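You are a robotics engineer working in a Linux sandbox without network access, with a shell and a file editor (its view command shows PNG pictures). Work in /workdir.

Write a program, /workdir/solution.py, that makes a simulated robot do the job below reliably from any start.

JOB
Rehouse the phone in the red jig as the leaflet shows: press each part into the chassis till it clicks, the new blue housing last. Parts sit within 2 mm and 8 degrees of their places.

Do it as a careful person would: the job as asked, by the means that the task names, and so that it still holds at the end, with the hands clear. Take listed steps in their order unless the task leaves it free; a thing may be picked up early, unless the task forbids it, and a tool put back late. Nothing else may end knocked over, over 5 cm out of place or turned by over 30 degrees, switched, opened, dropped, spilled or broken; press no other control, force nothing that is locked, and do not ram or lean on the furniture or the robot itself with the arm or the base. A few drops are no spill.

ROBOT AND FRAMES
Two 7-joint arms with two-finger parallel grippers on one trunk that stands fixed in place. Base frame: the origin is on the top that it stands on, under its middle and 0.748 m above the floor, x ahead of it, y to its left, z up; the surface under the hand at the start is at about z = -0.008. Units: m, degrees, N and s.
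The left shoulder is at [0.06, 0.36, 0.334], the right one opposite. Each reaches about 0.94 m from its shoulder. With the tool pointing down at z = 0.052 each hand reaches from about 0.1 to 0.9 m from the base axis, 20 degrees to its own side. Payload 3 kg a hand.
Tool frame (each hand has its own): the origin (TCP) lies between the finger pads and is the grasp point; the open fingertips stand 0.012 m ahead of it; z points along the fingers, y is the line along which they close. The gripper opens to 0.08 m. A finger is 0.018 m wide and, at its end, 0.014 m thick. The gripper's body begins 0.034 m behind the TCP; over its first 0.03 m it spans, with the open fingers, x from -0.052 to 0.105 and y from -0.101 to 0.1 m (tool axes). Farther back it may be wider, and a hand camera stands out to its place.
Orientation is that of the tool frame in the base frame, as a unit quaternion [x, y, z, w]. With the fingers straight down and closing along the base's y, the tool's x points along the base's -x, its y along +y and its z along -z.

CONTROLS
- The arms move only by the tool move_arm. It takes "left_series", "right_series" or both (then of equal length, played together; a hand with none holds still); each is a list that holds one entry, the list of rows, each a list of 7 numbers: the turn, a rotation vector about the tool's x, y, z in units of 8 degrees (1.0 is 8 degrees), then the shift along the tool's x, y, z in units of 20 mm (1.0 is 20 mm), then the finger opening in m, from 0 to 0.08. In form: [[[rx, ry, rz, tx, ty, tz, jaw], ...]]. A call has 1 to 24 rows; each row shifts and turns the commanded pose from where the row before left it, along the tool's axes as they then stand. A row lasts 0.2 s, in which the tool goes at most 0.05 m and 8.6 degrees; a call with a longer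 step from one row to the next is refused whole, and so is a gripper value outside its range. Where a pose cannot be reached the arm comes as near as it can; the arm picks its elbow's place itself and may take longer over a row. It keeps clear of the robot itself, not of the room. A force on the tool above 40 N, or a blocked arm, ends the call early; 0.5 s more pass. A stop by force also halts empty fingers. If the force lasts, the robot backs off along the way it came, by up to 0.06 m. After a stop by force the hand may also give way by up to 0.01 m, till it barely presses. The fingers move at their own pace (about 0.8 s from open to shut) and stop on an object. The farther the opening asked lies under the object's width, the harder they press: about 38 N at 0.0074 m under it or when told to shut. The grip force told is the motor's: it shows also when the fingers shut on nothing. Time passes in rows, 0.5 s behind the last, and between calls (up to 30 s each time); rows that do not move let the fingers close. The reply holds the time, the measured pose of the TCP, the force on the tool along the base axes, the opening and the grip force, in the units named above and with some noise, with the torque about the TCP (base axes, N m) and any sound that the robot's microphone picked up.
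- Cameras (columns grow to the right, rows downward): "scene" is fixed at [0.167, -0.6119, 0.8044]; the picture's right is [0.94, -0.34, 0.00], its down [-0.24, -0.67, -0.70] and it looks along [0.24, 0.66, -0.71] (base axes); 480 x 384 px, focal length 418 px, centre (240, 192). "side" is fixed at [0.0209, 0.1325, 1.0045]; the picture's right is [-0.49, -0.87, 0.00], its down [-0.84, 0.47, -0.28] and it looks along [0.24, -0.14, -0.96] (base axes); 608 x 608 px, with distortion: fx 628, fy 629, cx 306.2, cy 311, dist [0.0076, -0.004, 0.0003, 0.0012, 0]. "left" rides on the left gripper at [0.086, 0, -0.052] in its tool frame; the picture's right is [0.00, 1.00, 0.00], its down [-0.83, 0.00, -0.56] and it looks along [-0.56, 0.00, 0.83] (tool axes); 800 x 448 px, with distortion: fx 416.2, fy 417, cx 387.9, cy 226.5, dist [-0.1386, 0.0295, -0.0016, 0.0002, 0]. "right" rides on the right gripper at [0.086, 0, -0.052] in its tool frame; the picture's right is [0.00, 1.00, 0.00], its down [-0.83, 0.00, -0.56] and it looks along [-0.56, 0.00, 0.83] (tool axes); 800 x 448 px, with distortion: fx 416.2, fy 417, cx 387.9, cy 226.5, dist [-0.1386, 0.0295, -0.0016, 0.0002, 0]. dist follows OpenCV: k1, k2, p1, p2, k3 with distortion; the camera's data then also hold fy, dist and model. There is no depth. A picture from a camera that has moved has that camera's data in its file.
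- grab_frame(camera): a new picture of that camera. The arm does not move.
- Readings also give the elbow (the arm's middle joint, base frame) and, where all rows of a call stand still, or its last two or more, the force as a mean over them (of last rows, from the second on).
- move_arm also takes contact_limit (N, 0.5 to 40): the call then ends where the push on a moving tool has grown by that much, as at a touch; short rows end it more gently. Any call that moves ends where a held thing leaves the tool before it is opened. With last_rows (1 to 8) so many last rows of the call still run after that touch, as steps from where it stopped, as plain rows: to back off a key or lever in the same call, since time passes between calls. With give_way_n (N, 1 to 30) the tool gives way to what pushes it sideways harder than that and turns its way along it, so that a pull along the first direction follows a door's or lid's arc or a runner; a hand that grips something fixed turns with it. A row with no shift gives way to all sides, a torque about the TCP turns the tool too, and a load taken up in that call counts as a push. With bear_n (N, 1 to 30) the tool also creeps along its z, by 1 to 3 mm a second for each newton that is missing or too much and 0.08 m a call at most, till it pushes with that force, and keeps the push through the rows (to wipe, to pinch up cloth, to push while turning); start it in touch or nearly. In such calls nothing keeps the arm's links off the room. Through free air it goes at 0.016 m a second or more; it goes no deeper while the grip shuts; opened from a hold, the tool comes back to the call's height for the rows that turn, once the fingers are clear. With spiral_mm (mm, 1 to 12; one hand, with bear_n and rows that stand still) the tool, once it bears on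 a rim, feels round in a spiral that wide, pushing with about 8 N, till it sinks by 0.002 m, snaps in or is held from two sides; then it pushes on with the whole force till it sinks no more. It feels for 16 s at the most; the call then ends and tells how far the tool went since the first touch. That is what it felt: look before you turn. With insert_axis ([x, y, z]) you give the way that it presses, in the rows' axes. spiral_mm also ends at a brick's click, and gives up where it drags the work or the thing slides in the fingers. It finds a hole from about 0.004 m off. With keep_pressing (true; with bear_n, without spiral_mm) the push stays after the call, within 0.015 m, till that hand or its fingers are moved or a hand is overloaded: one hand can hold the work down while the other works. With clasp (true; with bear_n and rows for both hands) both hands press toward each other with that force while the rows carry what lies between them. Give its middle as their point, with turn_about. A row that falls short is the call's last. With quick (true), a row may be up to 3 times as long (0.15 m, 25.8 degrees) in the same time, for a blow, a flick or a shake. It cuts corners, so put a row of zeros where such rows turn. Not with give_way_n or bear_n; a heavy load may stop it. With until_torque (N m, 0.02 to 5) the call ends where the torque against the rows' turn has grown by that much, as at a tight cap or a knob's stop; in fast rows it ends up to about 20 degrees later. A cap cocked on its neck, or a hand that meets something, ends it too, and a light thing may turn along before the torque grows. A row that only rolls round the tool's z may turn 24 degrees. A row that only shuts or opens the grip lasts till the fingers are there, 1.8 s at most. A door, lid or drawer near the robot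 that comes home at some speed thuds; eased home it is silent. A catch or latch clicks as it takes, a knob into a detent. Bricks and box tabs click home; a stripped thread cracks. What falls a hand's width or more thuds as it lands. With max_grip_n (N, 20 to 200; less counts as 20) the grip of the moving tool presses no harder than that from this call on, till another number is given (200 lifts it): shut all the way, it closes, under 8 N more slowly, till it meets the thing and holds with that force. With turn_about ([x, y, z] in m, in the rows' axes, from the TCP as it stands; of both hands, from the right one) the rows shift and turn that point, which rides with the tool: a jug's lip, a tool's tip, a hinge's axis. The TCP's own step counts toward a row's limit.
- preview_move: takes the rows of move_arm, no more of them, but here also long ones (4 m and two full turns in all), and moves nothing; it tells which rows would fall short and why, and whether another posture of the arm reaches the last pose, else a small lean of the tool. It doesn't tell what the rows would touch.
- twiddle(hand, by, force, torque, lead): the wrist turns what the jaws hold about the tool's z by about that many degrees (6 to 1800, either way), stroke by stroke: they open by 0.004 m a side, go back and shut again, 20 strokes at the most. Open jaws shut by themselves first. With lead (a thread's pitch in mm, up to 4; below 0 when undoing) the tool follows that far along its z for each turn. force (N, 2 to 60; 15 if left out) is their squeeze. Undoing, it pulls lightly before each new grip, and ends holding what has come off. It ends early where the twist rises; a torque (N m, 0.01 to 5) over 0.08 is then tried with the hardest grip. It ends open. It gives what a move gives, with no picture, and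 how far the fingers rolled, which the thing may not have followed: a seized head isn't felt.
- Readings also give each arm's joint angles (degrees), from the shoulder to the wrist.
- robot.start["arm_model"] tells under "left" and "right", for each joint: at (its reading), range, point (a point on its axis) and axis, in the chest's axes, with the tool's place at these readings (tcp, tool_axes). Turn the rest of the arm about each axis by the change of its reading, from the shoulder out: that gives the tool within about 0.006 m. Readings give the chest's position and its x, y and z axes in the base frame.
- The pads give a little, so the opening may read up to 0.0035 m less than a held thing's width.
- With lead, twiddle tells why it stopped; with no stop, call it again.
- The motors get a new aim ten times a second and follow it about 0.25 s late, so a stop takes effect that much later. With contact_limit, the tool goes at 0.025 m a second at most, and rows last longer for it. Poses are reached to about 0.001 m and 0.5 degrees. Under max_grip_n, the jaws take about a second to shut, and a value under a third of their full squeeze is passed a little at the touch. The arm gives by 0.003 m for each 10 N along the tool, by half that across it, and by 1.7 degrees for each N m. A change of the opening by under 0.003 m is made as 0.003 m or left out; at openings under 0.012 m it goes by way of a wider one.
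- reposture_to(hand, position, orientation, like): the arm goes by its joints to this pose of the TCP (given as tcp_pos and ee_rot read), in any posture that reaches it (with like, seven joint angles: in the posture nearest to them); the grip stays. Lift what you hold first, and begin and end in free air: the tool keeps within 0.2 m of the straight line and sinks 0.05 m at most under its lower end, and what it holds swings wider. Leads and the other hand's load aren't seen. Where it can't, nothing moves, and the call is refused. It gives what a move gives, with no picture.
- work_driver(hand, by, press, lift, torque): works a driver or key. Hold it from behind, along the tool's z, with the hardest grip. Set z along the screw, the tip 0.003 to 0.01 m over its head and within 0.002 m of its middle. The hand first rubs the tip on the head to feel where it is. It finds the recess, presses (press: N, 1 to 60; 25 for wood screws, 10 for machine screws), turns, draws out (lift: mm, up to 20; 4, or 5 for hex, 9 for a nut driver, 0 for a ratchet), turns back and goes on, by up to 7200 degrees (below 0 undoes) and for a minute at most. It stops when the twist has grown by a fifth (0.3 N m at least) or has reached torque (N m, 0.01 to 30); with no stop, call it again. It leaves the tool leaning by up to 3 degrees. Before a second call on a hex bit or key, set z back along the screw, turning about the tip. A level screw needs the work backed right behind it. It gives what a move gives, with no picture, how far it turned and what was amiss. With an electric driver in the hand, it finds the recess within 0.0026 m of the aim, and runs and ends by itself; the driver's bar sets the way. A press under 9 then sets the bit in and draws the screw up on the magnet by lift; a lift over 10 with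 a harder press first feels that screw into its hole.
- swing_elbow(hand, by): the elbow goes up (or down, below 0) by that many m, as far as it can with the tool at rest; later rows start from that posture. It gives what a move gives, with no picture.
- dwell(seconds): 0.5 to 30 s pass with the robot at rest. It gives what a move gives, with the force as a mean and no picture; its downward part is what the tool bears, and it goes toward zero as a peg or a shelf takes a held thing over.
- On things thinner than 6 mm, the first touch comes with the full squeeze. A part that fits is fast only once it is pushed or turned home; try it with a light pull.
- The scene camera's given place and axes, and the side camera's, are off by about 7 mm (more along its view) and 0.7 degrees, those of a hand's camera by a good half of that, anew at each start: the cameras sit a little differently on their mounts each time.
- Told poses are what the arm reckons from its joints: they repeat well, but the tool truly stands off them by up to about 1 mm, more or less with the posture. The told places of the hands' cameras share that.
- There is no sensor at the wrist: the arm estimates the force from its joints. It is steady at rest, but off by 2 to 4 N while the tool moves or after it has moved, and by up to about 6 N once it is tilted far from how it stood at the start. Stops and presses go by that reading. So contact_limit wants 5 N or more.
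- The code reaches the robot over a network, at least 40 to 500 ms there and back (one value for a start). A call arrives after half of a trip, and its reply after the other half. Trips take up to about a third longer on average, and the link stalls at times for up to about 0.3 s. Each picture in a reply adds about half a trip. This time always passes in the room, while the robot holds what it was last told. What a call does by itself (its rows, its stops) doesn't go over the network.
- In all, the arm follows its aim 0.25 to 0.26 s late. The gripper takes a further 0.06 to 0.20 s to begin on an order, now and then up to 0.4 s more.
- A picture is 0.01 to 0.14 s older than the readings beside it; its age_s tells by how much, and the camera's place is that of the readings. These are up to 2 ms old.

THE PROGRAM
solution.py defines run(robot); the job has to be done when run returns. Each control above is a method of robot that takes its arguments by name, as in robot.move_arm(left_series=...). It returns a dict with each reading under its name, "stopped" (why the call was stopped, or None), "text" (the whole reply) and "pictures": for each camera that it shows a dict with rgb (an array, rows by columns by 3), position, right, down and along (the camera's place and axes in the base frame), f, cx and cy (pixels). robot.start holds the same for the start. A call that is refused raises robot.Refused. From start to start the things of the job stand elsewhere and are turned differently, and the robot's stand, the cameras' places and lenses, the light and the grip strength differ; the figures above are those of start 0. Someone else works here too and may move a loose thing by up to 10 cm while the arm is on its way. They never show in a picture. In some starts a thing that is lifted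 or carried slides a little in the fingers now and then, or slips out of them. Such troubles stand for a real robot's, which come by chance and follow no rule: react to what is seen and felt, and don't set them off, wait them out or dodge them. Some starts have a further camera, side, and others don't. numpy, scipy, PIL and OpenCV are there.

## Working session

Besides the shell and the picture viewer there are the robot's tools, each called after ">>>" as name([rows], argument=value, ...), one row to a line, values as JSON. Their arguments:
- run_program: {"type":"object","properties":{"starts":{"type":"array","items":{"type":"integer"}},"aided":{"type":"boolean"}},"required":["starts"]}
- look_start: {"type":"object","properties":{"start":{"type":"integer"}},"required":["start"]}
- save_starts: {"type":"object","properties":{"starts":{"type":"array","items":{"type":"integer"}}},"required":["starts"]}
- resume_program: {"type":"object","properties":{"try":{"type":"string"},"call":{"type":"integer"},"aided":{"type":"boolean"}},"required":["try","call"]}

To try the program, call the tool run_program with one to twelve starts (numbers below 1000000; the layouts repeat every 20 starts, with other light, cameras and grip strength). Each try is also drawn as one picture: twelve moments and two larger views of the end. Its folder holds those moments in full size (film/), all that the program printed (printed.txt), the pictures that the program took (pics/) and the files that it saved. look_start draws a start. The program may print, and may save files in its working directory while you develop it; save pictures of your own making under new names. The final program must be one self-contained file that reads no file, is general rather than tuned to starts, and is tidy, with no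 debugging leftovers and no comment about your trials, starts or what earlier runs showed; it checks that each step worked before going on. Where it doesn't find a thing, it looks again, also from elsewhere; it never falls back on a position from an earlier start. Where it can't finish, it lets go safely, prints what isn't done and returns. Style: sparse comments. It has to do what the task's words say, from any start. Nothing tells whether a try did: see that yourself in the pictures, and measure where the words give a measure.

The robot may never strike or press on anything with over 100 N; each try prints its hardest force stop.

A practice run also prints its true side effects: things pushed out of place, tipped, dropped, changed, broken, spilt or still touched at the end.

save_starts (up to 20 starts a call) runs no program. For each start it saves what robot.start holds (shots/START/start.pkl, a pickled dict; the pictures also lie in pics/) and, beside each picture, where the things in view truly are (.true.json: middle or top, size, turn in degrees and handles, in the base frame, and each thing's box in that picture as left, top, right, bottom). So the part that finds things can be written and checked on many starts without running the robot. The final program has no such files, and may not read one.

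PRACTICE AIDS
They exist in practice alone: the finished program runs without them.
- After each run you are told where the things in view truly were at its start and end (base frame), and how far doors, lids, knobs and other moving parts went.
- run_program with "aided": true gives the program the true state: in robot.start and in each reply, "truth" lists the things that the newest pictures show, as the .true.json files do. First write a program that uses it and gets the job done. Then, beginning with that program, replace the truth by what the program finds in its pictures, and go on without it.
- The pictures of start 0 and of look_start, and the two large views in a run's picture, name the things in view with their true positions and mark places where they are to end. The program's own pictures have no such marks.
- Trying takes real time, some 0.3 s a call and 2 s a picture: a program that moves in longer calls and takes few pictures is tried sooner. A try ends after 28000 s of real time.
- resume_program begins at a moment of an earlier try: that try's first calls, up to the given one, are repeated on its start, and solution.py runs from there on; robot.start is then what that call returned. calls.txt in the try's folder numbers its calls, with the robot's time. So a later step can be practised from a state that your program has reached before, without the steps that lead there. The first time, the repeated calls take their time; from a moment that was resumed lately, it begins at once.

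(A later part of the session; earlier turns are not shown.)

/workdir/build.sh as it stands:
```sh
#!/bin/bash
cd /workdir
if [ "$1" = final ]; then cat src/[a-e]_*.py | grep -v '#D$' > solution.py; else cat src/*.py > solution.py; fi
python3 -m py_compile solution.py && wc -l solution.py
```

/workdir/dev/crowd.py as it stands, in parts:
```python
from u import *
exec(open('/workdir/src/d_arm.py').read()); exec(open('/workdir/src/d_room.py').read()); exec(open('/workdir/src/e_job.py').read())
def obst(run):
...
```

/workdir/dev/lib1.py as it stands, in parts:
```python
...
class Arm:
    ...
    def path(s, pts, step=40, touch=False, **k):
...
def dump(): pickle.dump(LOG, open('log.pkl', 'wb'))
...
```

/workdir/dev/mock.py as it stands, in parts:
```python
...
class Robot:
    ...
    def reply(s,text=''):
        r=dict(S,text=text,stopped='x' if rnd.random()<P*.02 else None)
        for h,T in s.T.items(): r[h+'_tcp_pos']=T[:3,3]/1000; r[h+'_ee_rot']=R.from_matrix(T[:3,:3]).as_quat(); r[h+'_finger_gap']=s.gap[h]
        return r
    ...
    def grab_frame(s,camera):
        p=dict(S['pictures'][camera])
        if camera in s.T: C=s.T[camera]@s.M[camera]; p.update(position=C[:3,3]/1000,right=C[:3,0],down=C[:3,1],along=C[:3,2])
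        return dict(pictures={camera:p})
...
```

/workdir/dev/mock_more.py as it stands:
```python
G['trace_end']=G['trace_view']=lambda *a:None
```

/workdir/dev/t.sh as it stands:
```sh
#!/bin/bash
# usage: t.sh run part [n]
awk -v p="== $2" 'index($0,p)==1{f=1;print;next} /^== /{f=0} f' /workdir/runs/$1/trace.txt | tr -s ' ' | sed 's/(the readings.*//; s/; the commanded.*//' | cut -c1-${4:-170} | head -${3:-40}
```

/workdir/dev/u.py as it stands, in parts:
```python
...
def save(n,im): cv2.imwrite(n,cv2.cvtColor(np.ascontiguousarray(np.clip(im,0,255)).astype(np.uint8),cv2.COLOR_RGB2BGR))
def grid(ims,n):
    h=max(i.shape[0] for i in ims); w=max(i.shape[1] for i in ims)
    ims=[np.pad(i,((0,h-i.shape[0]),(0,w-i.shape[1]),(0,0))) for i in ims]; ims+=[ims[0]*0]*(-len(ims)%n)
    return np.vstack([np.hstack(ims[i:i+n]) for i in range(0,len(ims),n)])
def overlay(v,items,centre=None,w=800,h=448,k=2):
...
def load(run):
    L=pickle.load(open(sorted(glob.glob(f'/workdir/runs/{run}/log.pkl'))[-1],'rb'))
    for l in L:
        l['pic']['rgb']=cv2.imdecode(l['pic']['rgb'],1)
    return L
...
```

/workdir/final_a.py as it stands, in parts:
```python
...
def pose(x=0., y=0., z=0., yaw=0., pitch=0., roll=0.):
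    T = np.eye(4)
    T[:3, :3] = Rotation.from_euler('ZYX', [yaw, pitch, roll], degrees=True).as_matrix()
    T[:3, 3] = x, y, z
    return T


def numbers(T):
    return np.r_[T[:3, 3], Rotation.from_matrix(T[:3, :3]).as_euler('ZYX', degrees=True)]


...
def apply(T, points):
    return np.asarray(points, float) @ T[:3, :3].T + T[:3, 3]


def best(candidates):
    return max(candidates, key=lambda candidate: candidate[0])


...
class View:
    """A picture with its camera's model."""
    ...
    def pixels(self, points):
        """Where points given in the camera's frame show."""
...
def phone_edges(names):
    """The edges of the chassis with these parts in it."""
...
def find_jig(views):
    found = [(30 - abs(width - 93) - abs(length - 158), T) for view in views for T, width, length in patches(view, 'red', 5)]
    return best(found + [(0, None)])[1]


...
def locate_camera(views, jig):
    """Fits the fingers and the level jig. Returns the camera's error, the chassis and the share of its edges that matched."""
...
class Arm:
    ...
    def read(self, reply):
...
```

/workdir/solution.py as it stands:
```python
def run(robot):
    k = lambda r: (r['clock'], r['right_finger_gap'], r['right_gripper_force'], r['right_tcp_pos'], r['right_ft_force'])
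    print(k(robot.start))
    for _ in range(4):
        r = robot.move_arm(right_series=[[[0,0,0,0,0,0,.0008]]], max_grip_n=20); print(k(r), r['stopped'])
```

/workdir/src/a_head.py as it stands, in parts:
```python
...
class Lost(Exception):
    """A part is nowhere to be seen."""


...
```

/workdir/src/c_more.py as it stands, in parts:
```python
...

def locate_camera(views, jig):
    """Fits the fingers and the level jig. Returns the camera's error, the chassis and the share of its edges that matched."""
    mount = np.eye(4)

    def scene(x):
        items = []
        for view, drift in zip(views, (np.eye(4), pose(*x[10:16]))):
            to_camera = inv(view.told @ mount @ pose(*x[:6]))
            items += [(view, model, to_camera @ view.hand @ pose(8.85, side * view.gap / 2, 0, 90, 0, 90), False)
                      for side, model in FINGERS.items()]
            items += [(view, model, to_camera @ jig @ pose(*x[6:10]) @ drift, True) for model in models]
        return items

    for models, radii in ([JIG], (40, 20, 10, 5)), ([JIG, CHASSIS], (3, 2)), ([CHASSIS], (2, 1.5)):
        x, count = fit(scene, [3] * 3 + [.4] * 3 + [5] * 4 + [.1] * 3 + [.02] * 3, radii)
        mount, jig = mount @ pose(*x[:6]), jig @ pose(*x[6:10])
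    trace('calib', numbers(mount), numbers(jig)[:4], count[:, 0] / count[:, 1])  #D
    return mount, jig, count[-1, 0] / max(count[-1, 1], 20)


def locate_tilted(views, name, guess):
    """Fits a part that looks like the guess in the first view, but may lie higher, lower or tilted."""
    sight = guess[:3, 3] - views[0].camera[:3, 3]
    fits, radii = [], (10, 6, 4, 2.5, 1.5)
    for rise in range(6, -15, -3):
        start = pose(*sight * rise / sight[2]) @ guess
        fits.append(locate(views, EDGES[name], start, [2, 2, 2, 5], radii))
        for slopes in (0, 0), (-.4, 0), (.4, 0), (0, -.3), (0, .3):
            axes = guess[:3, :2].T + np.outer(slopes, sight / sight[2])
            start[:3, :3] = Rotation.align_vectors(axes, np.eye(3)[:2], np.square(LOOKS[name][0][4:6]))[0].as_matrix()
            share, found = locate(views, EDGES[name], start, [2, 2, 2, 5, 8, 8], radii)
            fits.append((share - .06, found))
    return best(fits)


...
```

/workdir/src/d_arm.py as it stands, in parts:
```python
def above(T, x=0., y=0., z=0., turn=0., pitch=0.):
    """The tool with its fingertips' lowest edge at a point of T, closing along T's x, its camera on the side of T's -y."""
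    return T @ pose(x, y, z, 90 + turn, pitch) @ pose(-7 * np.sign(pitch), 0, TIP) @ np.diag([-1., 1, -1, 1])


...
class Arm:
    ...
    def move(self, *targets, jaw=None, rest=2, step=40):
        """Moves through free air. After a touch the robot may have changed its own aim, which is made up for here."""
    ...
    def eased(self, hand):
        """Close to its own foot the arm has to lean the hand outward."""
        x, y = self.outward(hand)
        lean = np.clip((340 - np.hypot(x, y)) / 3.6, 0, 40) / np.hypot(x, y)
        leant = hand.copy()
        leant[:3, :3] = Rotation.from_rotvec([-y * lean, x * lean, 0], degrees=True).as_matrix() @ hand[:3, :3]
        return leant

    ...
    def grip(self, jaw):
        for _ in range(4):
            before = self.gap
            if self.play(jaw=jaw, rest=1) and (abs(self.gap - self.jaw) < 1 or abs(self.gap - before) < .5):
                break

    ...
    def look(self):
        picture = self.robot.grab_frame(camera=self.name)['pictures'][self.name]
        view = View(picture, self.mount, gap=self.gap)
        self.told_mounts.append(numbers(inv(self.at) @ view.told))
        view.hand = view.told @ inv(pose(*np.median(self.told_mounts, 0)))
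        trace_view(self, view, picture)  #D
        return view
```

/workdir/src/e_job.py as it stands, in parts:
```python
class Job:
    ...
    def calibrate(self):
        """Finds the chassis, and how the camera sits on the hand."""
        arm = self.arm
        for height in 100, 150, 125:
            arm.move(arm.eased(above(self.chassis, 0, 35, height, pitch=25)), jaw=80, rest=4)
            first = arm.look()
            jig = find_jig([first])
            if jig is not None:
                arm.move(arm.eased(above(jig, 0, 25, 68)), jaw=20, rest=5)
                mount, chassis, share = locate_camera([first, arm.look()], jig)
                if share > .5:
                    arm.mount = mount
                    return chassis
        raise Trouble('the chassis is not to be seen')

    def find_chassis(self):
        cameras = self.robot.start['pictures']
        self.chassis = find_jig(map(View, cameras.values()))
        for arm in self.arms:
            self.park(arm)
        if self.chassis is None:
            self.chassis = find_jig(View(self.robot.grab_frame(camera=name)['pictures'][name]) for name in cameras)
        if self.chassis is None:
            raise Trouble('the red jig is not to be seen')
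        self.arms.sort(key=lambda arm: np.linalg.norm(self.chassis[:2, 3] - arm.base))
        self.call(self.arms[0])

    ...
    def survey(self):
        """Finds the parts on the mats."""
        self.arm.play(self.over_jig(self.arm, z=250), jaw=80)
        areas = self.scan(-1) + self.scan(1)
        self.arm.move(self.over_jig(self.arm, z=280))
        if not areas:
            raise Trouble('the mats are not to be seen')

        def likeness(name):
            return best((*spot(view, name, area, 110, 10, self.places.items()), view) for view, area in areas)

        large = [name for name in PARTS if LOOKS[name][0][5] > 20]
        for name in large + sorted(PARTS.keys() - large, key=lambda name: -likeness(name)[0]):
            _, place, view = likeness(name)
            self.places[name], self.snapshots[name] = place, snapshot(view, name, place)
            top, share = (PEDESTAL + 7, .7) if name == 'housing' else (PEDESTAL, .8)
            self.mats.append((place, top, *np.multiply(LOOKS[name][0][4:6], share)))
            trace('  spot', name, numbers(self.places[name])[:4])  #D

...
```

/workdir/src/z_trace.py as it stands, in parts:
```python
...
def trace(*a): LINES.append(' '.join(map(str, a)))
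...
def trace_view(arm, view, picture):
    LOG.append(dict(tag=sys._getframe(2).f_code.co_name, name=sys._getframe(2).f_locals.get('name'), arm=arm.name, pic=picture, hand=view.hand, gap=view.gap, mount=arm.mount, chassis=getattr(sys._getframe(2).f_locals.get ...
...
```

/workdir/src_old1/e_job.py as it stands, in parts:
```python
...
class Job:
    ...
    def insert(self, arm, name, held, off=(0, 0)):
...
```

>>> resume_program(try="058_start220", call=43)

```text
start 220: the program ran to its end; ended at 84 s after 4 calls; force stops 0; side effects: none; picture: runs/059_start220/film.png
truly, at the start (base frame, m): blue logic board middle [0.3, -0.16, 0.014], turned -104.0 degrees; green socket board middle [0.242, 0.191, 0.014], turned -85.0 degrees; square camera middle [0.351, 0.222, 0.015], turned -87.0 degrees; gold earpiece middle [0.353, 0.172, 0.014], turned -89.0 degrees; white headphone jack middle [0.356, 0.122, 0.014], turned -84.0 degrees; round vibration motor middle [0.296, 0.219, 0.014], turned -86.0 degrees; long loudspeaker middle [0.299, 0.169, 0.014], turned -88.0 degrees; orange link strip middle [0.273, 0.113, 0.014], turned -90.0 degrees; black board shield middle [0.241, -0.149, 0.014], turned -99.0 degrees; small phone battery middle [0.174, -0.136, 0.015], turned -101.0 degrees; new blue housing middle [0.216, -0.24, 0.016], turned -103.0 degrees; phone leaflet middle [0.529, 0.156, 0.131], turned -80.0 degrees; blue charging board middle [0.339, 0.316, 0.041], turned -84.0 degrees; stripped phone chassis middle [0.287, 0.001, 0.011], turned -84.0 degrees; silver torch lens middle [0.281, 0.312, 0.016], turned -84.0 degrees; large parts mat middle [0.225, -0.195, 0.009], turned -101.0 degrees
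truly, at the end (base frame, m): blue logic board middle [0.3, -0.16, 0.014], turned -104.0 degrees; green socket board middle [0.242, 0.191, 0.014], turned -85.0 degrees; square camera middle [0.351, 0.222, 0.015], turned -87.0 degrees; gold earpiece middle [0.353, 0.172, 0.014], turned -89.0 degrees; white headphone jack middle [0.356, 0.122, 0.014], turned -84.0 degrees; round vibration motor middle [0.296, 0.219, 0.014], turned -86.0 degrees; long loudspeaker middle [0.299, 0.169, 0.014], turned -88.0 degrees; orange link strip middle [0.273, 0.113, 0.014], turned -90.0 degrees; black board shield middle [0.241, -0.149, 0.014], turned -99.0 degrees; small phone battery middle [0.174, -0.136, 0.015], turned -101.0 degrees; new blue housing middle [0.216, -0.24, 0.016], turned -103.0 degrees; small parts mat middle [0.299, 0.169, 0.005], turned -87.0 degrees; blue port bung middle [0.243, 0.285, 0.016], turned -84.0 degrees; red button middle [0.199, 0.281, 0.016], turned -84.0 degrees; peg holder middle [0.271, 0.311, 0.007], turned -84.0 degrees; silver torch lens middle [0.281, 0.312, 0.016], turned -84.0 degrees
(80.4, 0.0, 0.1, [0.2375, 0.1862, 0.051], [1.2, -0.8, 0.6])
(81.3, 0.0, 0.1, [0.2376, 0.1863, 0.0513], [1.3, -0.7, 0.7]) None
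(82.3, 0.0, 0.1, [0.2376, 0.1863, 0.0513], [1.3, -0.6, 0.8]) None
(83.3, 0.0, 0.1, [0.2376, 0.1863, 0.0513], [1.3, -0.6, 0.7]) None
(84.2, 0.0, 0.0, [0.2376, 0.1863, 0.0513], [1.2, -0.6, 0.8]) None
```

```bash
cd /workdir && ./build.sh; cat > dev/cal.py <<'E'
from u import *
import json
from PIL import Image
def pic(f):
    d=json.load(open(f[:-4]+'.json')); d['rgb']=np.array(Image.open(f).convert('RGB')); return d
for r in '057_start200','057_start204':
    print({l['arm']:numbers(inv(l['hand'])@View(l['pic']).told) for l in load(r)})
print({k:v for k,v in pic('/workdir/runs/058_start220/pics/037_right.png').items() if k!='rgb'})
fs=[f'/workdir/runs/058_start220/pics/{n}.png' for n in ('035_right','037_right')]
fs2=sorted(glob.glob('/workdir/runs/058_start208/pics/*.png')); print([f.split('/')[-1] for f in fs2][:22])
save('/workdir/v/cal.png',np.hstack([pic(f)['rgb'] for f in fs]))
E
python3 dev/cal.py
```

```text
1119 solution.py
{'left': array([ 87.47,  -0.25, -51.9 ,  89.94,  -0.06, -34.23]), 'right': array([ 86.69,  -0.4 , -52.75,  89.92,  -0.03, -34.23])}
{'left': array([ 87.39,  -0.21, -51.86,  90.04,   0.02, -34.18]), 'right': array([ 86.74,  -0.36, -52.74,  90.03,  -0.  , -34.17])}
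{'position': [0.2327, -0.0128, 0.1371], 'right': [-0.0982, 0.9952, -0.0013], 'down': [0.8218, 0.0818, 0.5638], 'along': [0.5611, 0.0543, -0.8259], 'f': 416.2, 'cx': 387.9, 'cy': 226.5, 'fy': 417.0, 'dist': [-0.1386, 0.0295, -0.0016, 0.0002, 0], 'model': 'radial', 'age_s': 0.023}
['000_left.png', '000_right.png', '000_scene.png', '000_side.png', '009_left.png', '012_left.png', '015_left.png', '018_left.png', '020_left.png', '023_left.png', '036_right.png', '039_right.png', '041_right.png', '045_right.png', '047_right.png', '063_right.png', '076_right.png', '091_right.png', '094_right.png', '097_right.png', '111_right.png', '113_right.png']
```

View /workdir/v/cal.png

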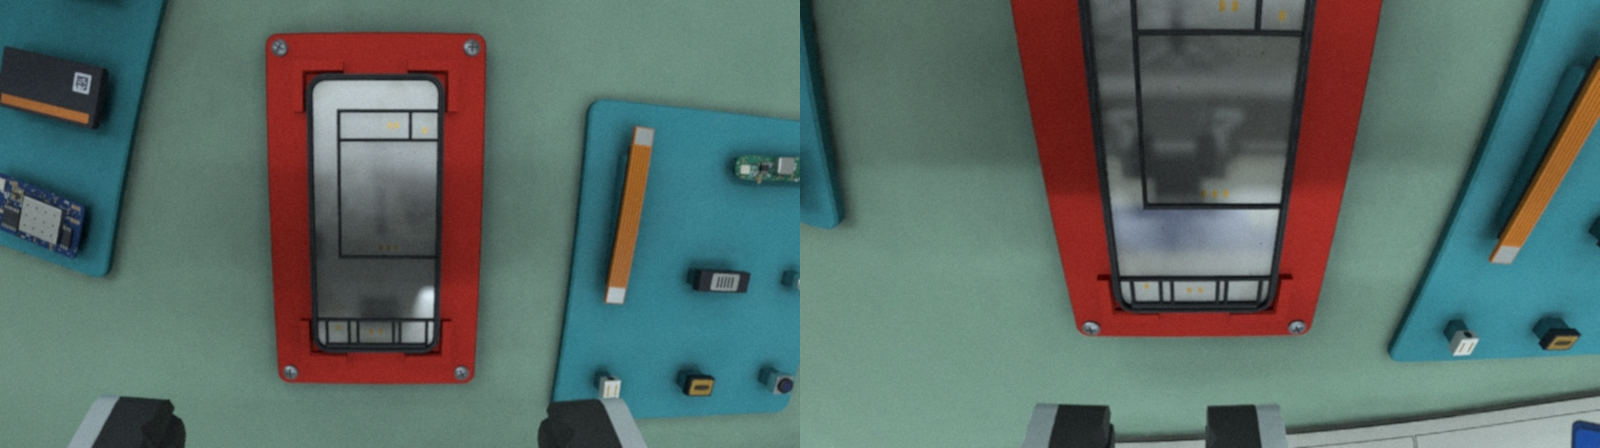

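```bash
cd /workdir && cat > dev/cal.py <<'E'
from u import *
import json,u
from PIL import Image
u.trace=print
def pic(f):
    d=json.load(open(f[:-4]+'.json')); d['rgb']=np.array(Image.open(f).convert('RGB')); return d
TM=dict(left=pose(87.43,-.23,-51.88,90,0,-34.2),right=pose(86.71,-.38,-52.75,90,0,-34.2))
def pair(run,a,b):
    V=[]
    for n,gap in (a,80),(b,20):
        v=View(pic(f'/workdir/runs/{run}/pics/{n}.png'),np.eye(4),gap=gap); v.hand=v.told@inv(TM[n[4:]]); V.append(v)
    return V
if __name__=='__main__':
  for run,a,b in [('058_start220','009_left','012_left'),('058_start220','035_right','037_right'),('058_start208','009_left','012_left'),('058_start208','036_right','039_right')]:
    V=pair(run,a,b); jig=find_jig(V[:1]); print(run,a,numbers(jig)[:4]); locate_camera(V,jig)
E
python3 dev/cal.py; ls runs/058_start208/pics/*.png | xargs -n1 basename | sed -n '15,40p' | tr '\n' ' '
```

```text
058_start220 009_left [290.12  -0.62   5.   -83.99]
calib [ 2.23 -2.    0.11 -0.11 -0.21  0.15] [286.92   0.86   8.16 -83.9 ] [1.   1.   1.   0.48 0.48 1.  ]
058_start220 035_right [294.1   -5.99   5.   -84.29]
calib [ 1.16 -1.8   6.29 -0.45  0.57  0.37] [288.74  -2.94  18.24 -83.64] [0.05 0.15 1.   0.   0.   0.55]
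058_start208 009_left [315.2   43.01   5.   -90.97]
calib [-2.23 -3.38  3.89 -0.25  0.29  0.06] [311.8   41.76   6.15 -90.68] [1.   1.   1.   1.   1.   0.96]
058_start208 036_right [312.  43.   5. -90.]
calib [-0.17  1.89  0.56  0.95 -0.44  0.12] [312.51  41.93   8.67 -91.4 ] [0.45 0.43 1.   0.97 0.51 1.  ]
047_right.png 063_right.png 076_right.png 091_right.png 094_right.png 097_right.png 111_right.png 113_right.png 118_right.png 121_right.png 124_right.png 136_right.png 138_right.png 143_right.png 146_right.png 149_right.png 166_right.png 168_right.png 172_right.png 176_right.png 178_right.png 190_right.png 192_right.png 198_right.png 201_right.png 203_right.png 
```

```bash
cd /workdir && grep -h '^calib' runs/03[4-7]_*/trace.txt runs/05[07]_*/trace.txt | sed 's/.*\[//; s/\]//' | awk '{k=""; for(i=1;i<=6;i++) k=k ($i>.8?"#":($i>.3?"h":".")); c[k]++} END{for(k in c) print k,c[k]}' | sort -k2 -n -r | tr '\n' ';'; cat > /tmp/c3.py <<'E'
import sys; sys.path.insert(0,'/workdir/dev')
from cal import *
u.trace=lambda *a:0
ims=[]
for run,a,b in [('058_start220','009_left','012_left'),('058_start220','035_right','037_right'),('058_start208','036_right','039_right')]:
    V=pair(run,a,b); m,ch,_=locate_camera(V,find_jig(V[:1]))
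    for v in V:
        v.camera=v.told@m
        items=[(E,inv(v.camera)@v.hand@pose(8.85,s*v.gap/2,0,90,0,90),False) for s,E in FINGERS.items()]
        c=v.pixels(apply(items[1][1],(5,9.5,0)))
        ims.append(overlay(v,items,(c[0],408),130,80,3)[::-1,::-1])
save('/workdir/v/cal2.png',grid(ims[::2]+ims[1::2],3))
E
python3 /tmp/c3.py
```

```text
###### 47;###hh# 21;####h# 4;#####h 4;h#h##h 1;h##### 1;#h##h# 1;#h#### 1;##h##h 1;###hhh 1;###h## 1;###..# 1;####hh 1;
```

View /workdir/v/cal2.png

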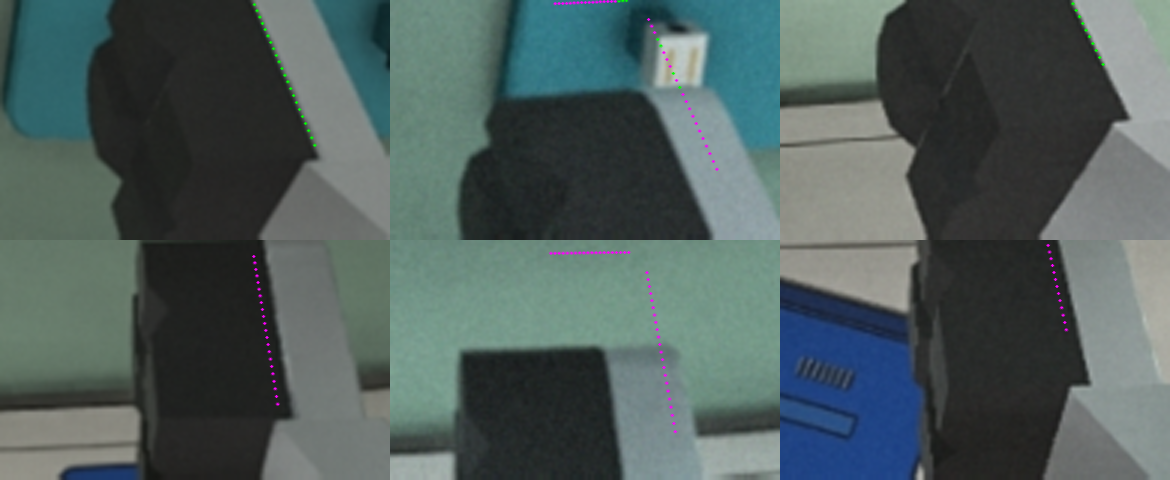

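```bash
cd /workdir && cp -r src src_old4 && python3 - <<'E'
p='/workdir/src/c_more.py'; s=open(p).read()
a=s.index("def locate_camera("); b=s.index("def locate_tilted(")
s=s[:a]+'''def finger_scene(views, mount):
    return [(view, model, inv(view.told @ mount) @ view.hand @ pose(8.85, side * view.gap / 2, 0, 90, 0, 90), False)
            for view in views for side, model in FINGERS.items()]


def locate_camera(views, jig):
    """Fits the fingers and the level jig. Returns the share of the edges that matched, the camera's error and the chassis."""
    play, fits = [3] * 3 + [.4] * 3, []
    for guess in product((-5, 0, 5), range(-9, 10, 3)):
        x, count = fit(lambda x: finger_scene(views, pose(*guess) @ pose(*x)), play, (16, 8, 4, 2))
        fits.append((count[:, 0].sum(), pose(*guess) @ pose(*x)))
    _, mount = best(fits)

    def scene(x):
        error, place = mount @ pose(*x[:6]), jig @ pose(*x[6:10])
        return finger_scene(views, error) + [(view, model, inv(view.told @ error) @ place @ drift, True)
                                             for view, drift in zip(views, (np.eye(4), pose(*x[10:]))) for model in models]

    stages = ([JIG], .001, (40, 20, 10)), ([JIG], 1, (8, 5)), ([JIG, CHASSIS], 1, (3, 2)), ([CHASSIS], 1, (2, 1.5))
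    for models, freedom, radii in stages:
        x, count = fit(scene, [*np.multiply(play, freedom)] + [5] * 4 + [.1] * 3 + [.02] * 3, radii)
        mount, jig = mount @ pose(*x[:6]), jig @ pose(*x[6:10])
    shares = count[:, 0] / np.maximum(count[:, 1], 20)
    trace('calib', numbers(mount), numbers(jig)[:4], shares)  #D
    return min(shares[:4].mean(), shares[4:].mean()), mount, jig


'''+s[b:]
open(p,'w').write(s)
E
cat > dev/cal2.py <<'E'
from cal import *
from multiprocessing import Pool
def one(run):
    out=[]; L=[l for l in load(run) if l['tag']=='calibrate']
    old=[np.array(re.findall(r'-?\d+\.\d*',l),float) for l in open(f'/workdir/runs/{run}/trace.txt') if l.startswith('calib')]
    for i in range(0,len(L)-1,2):
        V=[View(l['pic'],np.eye(4),l['hand'],l['gap']) for l in L[i:i+2]]; g=V[1].gap
        S=[]; u.trace=lambda *a:S.append(a[-1]); R=[]; jig=find_jig(V[:1]); t=time.process_time()
        for V[1].gap in sorted({g,20.}) if abs(g-20)>.3 else [g]:
            R.append((*locate_camera(V,jig),S[-1],V[1].gap))
        s,m,ch,sh,gg=best(R)
        out.append((run,L[i]['arm'],g,gg,s,sh,numbers(m)-old[i//2][:6],numbers(ch)[:4]-old[i//2][6:10],ch[2,3],numbers(m),(time.process_time()-t)/len(R)))
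    return out
runs=[f.split('/')[-2] for p in ('03[4-7]','05[07]') for f in sorted(glob.glob(f'/workdir/runs/{p}_*/log.pkl'))]
cv2.setNumThreads(1)
A=Pool(4).map(one,runs); R=sum(A,[]); pickle.dump(A,open('/tmp/cal.pkl','wb'))
print(len(R),'share pct',np.percentile([r[4] for r in R],[0,5,25,50]),'time',np.mean([r[-1] for r in R]),'gaps',np.percentile([r[2] for r in R],[0,25,50,75,100]))
print('mount sd/max',np.std([r[9] for r in R],0),np.abs([r[9] for r in R]).max(0))
print('dz arms',np.array([(a[0][8]-a[1][8])*(1 if a[0][1]=='left' else -1) for a in A if len(a)>1]).round(1))
for r in R:
    if r[4]<.8 or abs(r[7][:3]).max()>.4: print(r[0],r[1],'%.1f %.1f'%r[2:4],r[5],r[7])
E
python3 dev/cal2.py
```

```text
85 share pct [0.48 0.69 0.76 0.96] time 0.5532959167882353 gaps [19.6 20.  22.  26.  47.9]
mount sd/max [2.3  2.57 4.8  0.25 0.28 0.26] [ 6.29  7.27 11.29  0.63  0.82  0.59]
dz arms [ 0.2  1.3  0.4 -0.2  0.7  0.1 -0.1  0.5  0.2  0.3  0.7  0.2  0.5  0.3 -0.2  0.4  4.1  0.1 -0.1 -0.1  0.4 -3.1 -0.3 -0.2 -0.  -2.   0.2  0.3  0.2 -0.3 -0.1 -1.   0.5 -0.3  0.7  0.4 -3.8
  0.5  0.5  0.3 -0. ]
034_start50 left 35.9 35.9 [1.   1.   1.   1.   0.81 0.7 ] [-0.04 -0.01  0.03  0.  ]
034_start51 left 26.0 20.0 [1.   1.   0.48 0.48 0.83 0.66] [-0.05 -0.03 -0.03  0.01]
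034_start52 left 20.9 20.9 [1.   1.   1.   1.   0.83 0.7 ] [-0.03  0.   -0.   -0.01]
034_start55 right 27.7 20.0 [1.   1.   0.48 0.48 0.99 0.99] [-0.01  0.03 -0.05 -0.04]
035_start57 right 29.9 29.9 [1.   0.52 1.   0.48 0.99 0.99] [ 0.01  0.01 -0.   -0.  ]
036_start42 left 27.2 27.2 [1.   1.   0.48 0.48 1.   1.  ] [ 0.    0.01  0.01 -0.  ]
036_start42 right 27.5 27.5 [1.   1.   0.49 0.48 0.99 0.98] [-0.01 -0.    0.01 -0.  ]
036_start57 left 25.2 25.2 [0.4  0.48 0.57 0.45 1.   0.57] [ 2.1   0.26  3.66 -0.16]
037_start104 left 30.0 30.0 [1.   1.   0.48 0.49 0.99 0.95] [-0.01  0.01  0.    0.  ]
037_start63 left 20.2 20.2 [1.   0.69 0.5  0.48 0.84 0.47] [ 2.54 -2.14 -4.27 -0.15]
037_start74 right 36.4 36.4 [1.   0.34 0.48 1.   1.   0.6 ] [-0.84  1.35  2.17 -0.07]
037_start74 left 47.9 20.0 [1.   1.   0.36 0.07 0.98 0.97] [-0.02 -0.01 -0.02 -0.02]
037_start79 right 36.0 36.0 [1.   0.48 0.29 1.   1.   1.  ] [-1.7   1.4   2.63 -0.04]
050_start66 right 30.0 20.0 [0.95 1.   0.48 0.48 1.   1.  ] [-0.02  0.03 -0.07 -0.03]
050_start66 left 26.0 20.0 [1.   1.   0.48 0.48 0.99 0.98] [-0.   -0.1  -0.03 -0.09]
050_start99 right 35.1 35.1 [1.   1.   0.48 0.48 1.   1.  ] [-0.01 -0.01  0.   -0.  ]
057_start200 left 37.4 37.4 [0.45 1.   1.   0.48 0.99 0.84] [ 1.35  1.21 -2.1  -0.08]
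057_start200 right 36.0 36.0 [0.3  0.45 1.   1.   0.98 1.  ] [ 0.58  2.33 -1.16  0.14]
057_start203 left 19.6 19.6 [1.   1.   1.   1.   0.8  0.71] [-0.   -0.01  0.   -0.  ]
057_start204 left 26.2 20.0 [1.   1.   0.48 0.5  1.   0.99] [ 0.04  0.11 -0.05  0.13]
057_start204 right 30.0 20.0 [1.   1.   0.48 0.48 0.98 0.99] [-0.01  0.02 -0.04 -0.03]
057_start205 left 25.1 25.1 [1.   1.   0.5  0.48 1.   0.99] [0.01 0.01 0.   0.  ]
057_start209 left 25.2 25.2 [0.35 1.   0.91 1.   0.99 0.63] [ 1.73  2.47 -3.97 -0.1 ]
057_start210 left 20.1 20.1 [0.52 1.   1.   0.86 0.8  0.66] [ 0.02 -0.02  0.01  0.01]
057_start211 right 26.0 26.0 [1.   1.   0.71 0.48 1.   1.  ] [ 0. -0. -0. -0.]
057_start212 right 32.0 20.0 [1.   1.   0.48 0.48 1.   1.  ] [-0.02  0.02 -0.06 -0.03]
057_start212 left 20.0 20.0 [1.   1.   1.   0.76 0.86 0.71] [ 0.02 -0.01 -0.   -0.  ]
```

```bash
cd /workdir && python3 - <<'E'
def edit(p,*pairs):
    s=open(p).read()
    for a,b in pairs:
        assert s.count(a)==1,a
        s=s.replace(a,b)
    open(p,'w').write(s)
edit('/workdir/src/c_more.py',
 ("play, fits = [3] * 3 + [.4] * 3, []","play, fits = [3, 3, 5, .4, .4, .4], []"),
 ("product((-5, 0, 5), range(-9, 10, 3))","product((-6, -2, 2, 6), range(-9, 10, 3), (-10, 0, 10))"))
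edit('/workdir/dev/cal2.py',
 ("for V[1].gap in sorted({g,20.}) if abs(g-20)>.3 else [g]:","""def cnt(gap):
            V[1].gap=gap; return fit(lambda x: finger_scene(V[1:],pose(*old[i//2][:6])@pose(*x)),[1e-3],(1.5,))[1][:,0].sum()
        gs=np.arange(19,g+1,.1); c=np.array([cnt(q) for q in gs])
        for V[1].gap in [gs[c>c.max()-1].mean() if abs(g-20)>.3 else g]:"""))
E
python3 dev/cal2.py; cat > /tmp/c4.py <<'E'
import sys; sys.path.insert(0,'/workdir/dev')
from cal import *
for run,a,b in [('058_start220','035_right','037_right'),('058_start208','036_right','039_right')]:
    V=pair(run,a,b); jig=find_jig(V[:1]); R=[]
    for V[1].gap in np.arange(19.6,23,.4):
        S=[]; u.trace=lambda *a:S.append(a); R.append((locate_camera(V,jig)[0],V[1].gap,*S[0]))
    print(run,*best(R))
E
python3 /tmp/c4.py
```

```text
85 share pct [0.73 0.75 0.96 0.99] time 1.7891196166352943 gaps [19.6 20.  22.  26.  47.9]
mount sd/max [2.28 2.52 5.09 0.24 0.29 0.26] [ 6.29  7.27 12.39  0.59  0.81  0.59]
dz arms [ 0.1  1.3  0.5 -0.2  0.7  0.1 -0.   0.4  0.2  0.3  0.7  0.2  0.4  0.3 -0.2  0.5  0.4  0.1 -0.1 -0.1  0.4  1.1 -0.3 -0.2 -0.   0.1  0.2  0.3  0.2 -0.3 -0.1 -0.1  0.5 -0.3  0.8  0.4  0.2
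  0.5  0.6  0.2 -0. ]
034_start50 left 35.9 35.9 [1.   1.   1.   1.   0.81 0.7 ] [-0.03 -0.02  0.01  0.  ]
034_start51 left 26.0 22.5 [1.   1.   1.   1.   0.83 0.66] [-0.05  0.07 -0.02  0.06]
034_start52 left 20.9 20.8 [1.   1.   1.   1.   0.83 0.7 ] [-0.01  0.   -0.04 -0.01]
036_start42 left 27.2 26.3 [1.   1.   0.48 0.48 1.   1.  ] [0.   0.01 0.   0.  ]
036_start42 right 27.5 26.1 [1.   1.   0.48 0.48 0.99 0.98] [-0.01 -0.    0.    0.  ]
037_start63 left 20.2 20.2 [1.   1.   1.   0.88 0.84 0.7 ] [-0.01 -0.01  0.01 -0.  ]
037_start74 left 47.9 44.2 [1.   1.   0.64 0.52 0.98 0.97] [-0.01 -0.02 -0.01 -0.  ]
050_start99 right 35.1 34.8 [1.   1.   0.48 0.48 1.   1.  ] [-0.02 -0.01 -0.   -0.  ]
057_start203 left 19.6 19.6 [1.   1.   1.   1.   0.8  0.71] [-0.   -0.01  0.   -0.  ]
057_start210 left 20.1 20.1 [0.52 1.   1.   0.86 0.8  0.66] [ 0.02 -0.01  0.01  0.01]
057_start212 left 20.0 20.0 [1.   1.   1.   0.76 0.86 0.71] [ 0.02 -0.01 -0.   -0.  ]
058_start220 0.840210448228445 20.0 calib [ 6.07 -4.93 15.89  0.07  0.39  0.43] [286.53   1.21   8.26 -84.18] [0.88 0.86 0.81 0.81 1.   0.95]
058_start208 0.980478900410992 20.799999999999997 calib [-1.4  -0.2   3.21  0.34 -0.15 -0.14] [311.81  41.6    5.86 -90.74] [1.   1.   0.92 1.   1.   0.98]
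```

```bash
cd /workdir && python3 - <<'E'
def edit(p,*pairs):
    s=open(p).read()
    for a,b in pairs:
        assert s.count(a)==1,a
        s=s.replace(a,b)
    open(p,'w').write(s)
edit('/workdir/src/c_more.py',
 ("(-10, 0, 10))","(-15, -5, 5, 15))"),
 ("def locate_camera(views, jig):","def locate_camera(views, jig, phone):"),
 ("([JIG, CHASSIS], 1, (3, 2)), ([CHASSIS], 1, (2, 1.5))","([JIG, phone], 1, (3, 2)), ([phone], 1, (2, 1.5))"))
edit('/workdir/src/e_job.py',
 ("""jaw=20, rest=5)
                mount, chassis, share = locate_camera([first, arm.look()], jig)
                if share > .5:""","""jaw=20, rest=5)
                arm.grip(20)
                share, mount, chassis = locate_camera([first, arm.look()], jig, phone_edges(self.done))
                if share > enough:"""),
 ("for height in 100, 150, 125:","for height, enough in (100, .8), (150, .7), (125, .6):"),
 ("arm.move(arm.eased(above(jig, 0, 25, 68))","arm.move(arm.eased(above(jig, 0, 25, .68 * height))"))
edit('/workdir/src/d_arm.py',
 ("""        picture = self.robot.grab_frame(camera=self.name)['pictures'][self.name]
        view = View(picture, self.mount, gap=self.gap)
""","""        reply = self.robot.grab_frame(camera=self.name)
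        view = View(reply['pictures'][self.name], self.mount, gap=reply[self.name + '_finger_gap'] * 1000)
"""),("trace_view(self, view, picture)","trace_view(self, view, reply['pictures'][self.name])"))
edit('/workdir/dev/cal2.py',
 ("locate_camera(V,jig)","locate_camera(V,jig,phone_edges(list(PARTS)[:max(nd[i//2]-1,0)]))"),
 ("    for i in range(0,len(L)-1,2):","    nd=np.cumsum([len(re.findall('^== ',t,re.M)) for t in open(f'/workdir/runs/{run}/trace.txt').read().split('calib')])\n    for i in range(0,len(L)-1,2):"),
 ("out.append((run,L[i]['arm']","out.append((run+'/%d'%nd[i//2],L[i]['arm']"),
 ("if r[4]<.8 or abs(r[7][:3]).max()>.4","if r[5][4:].mean()<.9 or abs(r[7][:3]).max()>.15"))
E
python3 dev/cal2.py; grep -n -i 'grab_frame\|locate_camera\|calibrate' dev/mock*.py | cut -c1-200
```

```text
85 share pct [0.74 0.85 0.96 0.99] time 2.066619980011765 gaps [19.6 20.  22.  26.  47.9]
mount sd/max [2.28 2.51 5.09 0.24 0.29 0.26] [ 6.29  7.27 12.37  0.59  0.81  0.58]
dz arms [-0.2  0.8  0.2 -0.2  0.7  0.1 -0.   0.4  0.1  0.3  0.7  0.2  0.4  0.3 -0.2  0.5  0.4  0.2 -0.1 -0.1  0.4  0.8 -0.3 -0.2 -0.   0.1  0.2  0.3  0.2 -0.3 -0.1 -0.1  0.2 -0.3  0.8  0.4  0.2
  0.   0.2 -0.2 -0. ]
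034_start50/9 left 35.9 35.9 [1.   1.   1.   1.   0.92 0.96] [-0.02  0.27 -0.28  0.02]
034_start51/0 right 25.1 20.2 [1.   1.   1.   1.   1.   0.99] [-0.03  0.16 -0.02  0.11]
034_start51/9 left 26.0 22.5 [1.   1.   1.   1.   0.9  0.91] [-0.03  0.29 -0.54  0.04]
034_start52/9 left 20.9 20.8 [1.   1.   1.   1.   0.91 0.97] [ 0.37  0.12 -0.32  0.02]
035_start57/0 left 25.7 25.2 [1.   1.   1.   1.   1.   0.99] [-0.02 -0.22 -0.05 -0.16]
037_start63/9 left 20.2 20.2 [1.   1.   1.   0.69 0.91 0.92] [-0.    0.25 -0.35 -0.  ]
057_start203/9 left 19.6 19.6 [1.   1.   1.   1.   0.96 0.96] [ 0.46  0.   -0.32 -0.04]
057_start204/0 left 26.2 21.1 [1.   1.   1.   1.   0.99 0.99] [-0.01 -0.17 -0.05 -0.12]
057_start205/0 left 25.1 24.2 [1.   1.   1.   1.   1.   0.99] [-0.03 -0.18  0.15 -0.27]
057_start209/0 left 25.2 22.7 [1.   1.   1.   1.   0.99 0.99] [-0.04 -0.2   0.09 -0.15]
057_start210/9 left 20.1 20.1 [0.52 1.   1.   0.86 0.94 0.94] [ 0.43  0.23 -0.43  0.03]
057_start211/9 left 26.0 26.1 [1.   1.   1.   1.   0.98 0.96] [ 0.27  0.17 -0.38  0.02]
057_start212/9 left 20.0 20.0 [1.   1.   1.   0.76 0.95 0.97] [ 0.41  0.15 -0.46  0.03]
dev/mock.py:30:    def grab_frame(s,camera):
dev/mock.py:42:stub('find_jig',lambda v:CH if rnd.random()>.3*P else None); stub('locate_camera',lambda v,j:(np.eye(4),CH,.9))
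```

```bash
cd /workdir && sed -i "s/raise Trouble('the chassis is not to be seen')/raise Lost('the chassis is not to be seen')/; s/raise Trouble('the red jig is not to be seen')/raise Lost('the red jig is not to be seen')/; s/raise Trouble('the mats are not to be seen')/raise Lost('the mats are not to be seen')/" src/e_job.py && sed -i 's/"""A part is nowhere to be seen."""/"""A thing is nowhere to be seen."""/' src/a_head.py && sed -i "s/lambda v,j:(np.eye(4),CH,.9)/lambda v,j,p:(.9,np.eye(4),CH)/" dev/mock.py && sed -n 30,32p dev/mock.py | cut -c1-220; for r in runs/050_* runs/057_*; do echo -n "$(basename $r): $(grep 'spot motor' $r/trace.txt | tr -d '[]' | awk '{print $NF}') "; dev/t.sh $(basename $r) motor 40 | grep -E '^ (view|sight|held|inspect)' | tr -d '[]' | awk '{printf "%s %s; ", $1, $5}'; echo; done; python3 - <<'E'
import json,glob
for f in sorted(glob.glob('/workdir/runs/058_start201/pics/*.json'))[4:]:
    d=json.load(open(f)); print(f.split('/')[-1][:5],[round(v*1000) for v in d['position']],end=' ') if int(f.split('/')[-1][:3]) in range(255,345) else 0
E
```

```text
    def grab_frame(s,camera):
        p=dict(S['pictures'][camera])
        if camera in s.T: C=s.T[camera]@s.M[camera]; p.update(position=C[:3,3]/1000,right=C[:3,0],down=C[:3,1],along=C[:3,2])
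050_start124: -102.99 view -0.; sight -102.99; held -0.; inspect -0.; 
050_start61: -101. view -0.; sight -101.; held -0.; inspect -0.; 
050_start62: -91.79 view -0.; sight -91.79; held -0.; inspect -0.; 
050_start66: -91.27 view -0.; sight -91.27; held -0.; inspect -0.; 
050_start68: -101.04 view -0.; sight -101.04; held -0.; inspect -0.; 
050_start99: -90. view -0.; sight -89.99; held 0.; inspect 0.; 
057_start200: -86.82 view -0.; sight -86.81; held 0.; inspect -0.; 
057_start203: -98.28 view -0.; sight -98.27; held -0.; inspect -0.; 
057_start204: -102.93 view -0.; sight -102.92; held 0.; inspect -0.; 
057_start205: -97.97 view -0.; sight -97.96; held 0.; inspect -0.; 
057_start207: -98.47 view -0.; sight -98.47; held 0.; inspect -0.; 
057_start209: -75.38 view -0.; sight -75.37; held 0.; inspect -0.; 
057_start210: -91.08 view -0.; sight -91.08; held -0.; inspect -0.; 
057_start211: -79.29 view -0.; sight -79.28; held -0.; inspect -0.; 
057_start212: -80.87 view -0.; sight -80.87; held -0.; inspect -0.; 
057_start213: -78.96 view 0.; sight -78.96; held -0.; inspect -0.; 
260_r [254, 10, 131] 271_r [213, 7, 132] 274_r [282, 264, 166] 276_r [276, 264, 92] 290_r [167, 46, 88] 298_r [213, 6, 131] 312_r [213, 6, 131] 315_r [265, 193, 166] 317_r [259, 194, 93] 329_r [168, 2, 89] 337_r [213, 6, 131] 
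```

```bash
cd /workdir && cat > /tmp/c5.py <<'E'
import sys; sys.path.insert(0,'/workdir/dev')
from cal import *
ims=[]
for n,p in (276,(363,222,13)),(290,(253,30,25)),(298,(253,30,13)),(312,(253,30,13)),(337,(253,30,13)):
    v=View(pic(f'/workdir/runs/058_start201/pics/{n}_right.png')); c=v.pixels(apply(inv(v.camera),p))
    ims.append(overlay(v,[],c,100,100,3))
save('/workdir/v/mot.png',grid(ims,5))
E
python3 /tmp/c5.py; grep -h -o '"name": "round vibration motor"[^}]*' <(tr -d '\n' < shots/0/pics/000_scene.true.json) | tr -s ' '
```

```text
"name": "round vibration motor", "centre": [0.296, 0.219, 0.007], "size": [0.01, 0.01, 0.004], "yaw": -86.0, "tilt": 0, "foot_top_z": [0.005, 0.009]
```

View /workdir/v/mot.png

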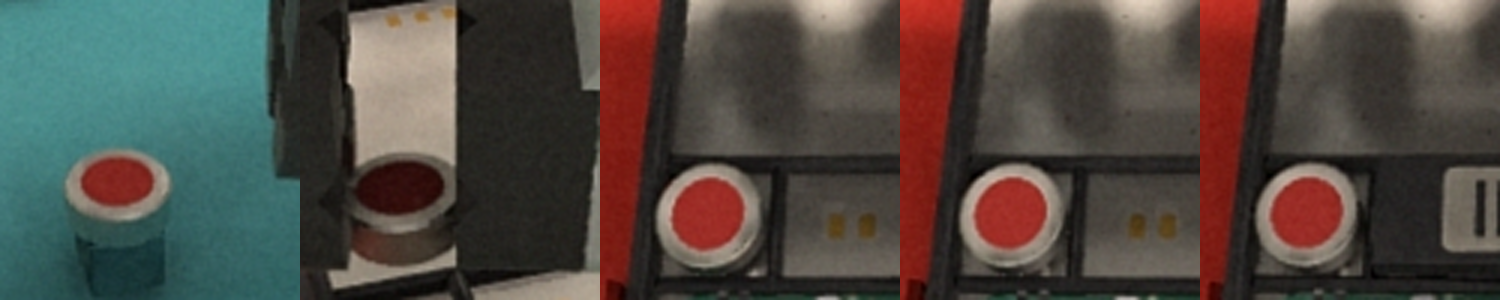

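```bash
cd /workdir && sed -n 33p dev/mock.py | cut -c1-200; sed -i "33s/.*/        return dict(pictures={camera:p},left_finger_gap=.02,right_finger_gap=.02)/" dev/mock.py; ./build.sh; python3 dev/mock.py 1 2>&1 | grep -v '^not run' | tail -3 | cut -c1-200; ./build.sh
```

```text
        return dict(pictures={camera:p})
1127 solution.py
The link strip is not in yet: there is no room to grip it
The link strip is not in yet: there is no room to grip it
Stopped (link strip: there is no room to grip it). Not in place: link strip, battery, shield, housing
1127 solution.py
```

```bash
cd /workdir && sed -n '36,70p' dev/mock.py | cut -c1-210 | grep -n -E 'rnd|range' | tail -8; python3 dev/mock.py 1 2>&1 | grep -E 'Traceback|Error|rehoused|Stopped' | cut -c1-90; ./build.sh
```

```text
7:stub('find_jig',lambda v:CH if rnd.random()>.3*P else None); stub('locate_camera',lambda v,j,p:(.9,np.eye(4),CH))
9:stub('spot',lambda v,n,g,r,*a,**k:(rnd.uniform(.3,1),g@pose(*[rnd.uniform(-r,r)/2 for _ in 'xy'])))
10:stub('locate',lambda v,m,g,*a:(.9 if rnd.random()>.15*P else .1,g)); stub('locate_held',lambda v,n,h,s=0:(.9,h))
11:stub('locate_stray',lambda v,n,g,*a:(rnd.uniform(.2,1),CH@pose(rnd.uniform(-75,-55),0,-9.3,rnd.uniform(-30,30))))
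Stopped (link strip: there is no room to grip it). Not in place: link strip, battery, shie
Stopped (the link strip is nowhere to be seen face up). Not in place: link strip, battery,
not run: run 1 print('The phone is rehoused.')
1127 solution.py
```

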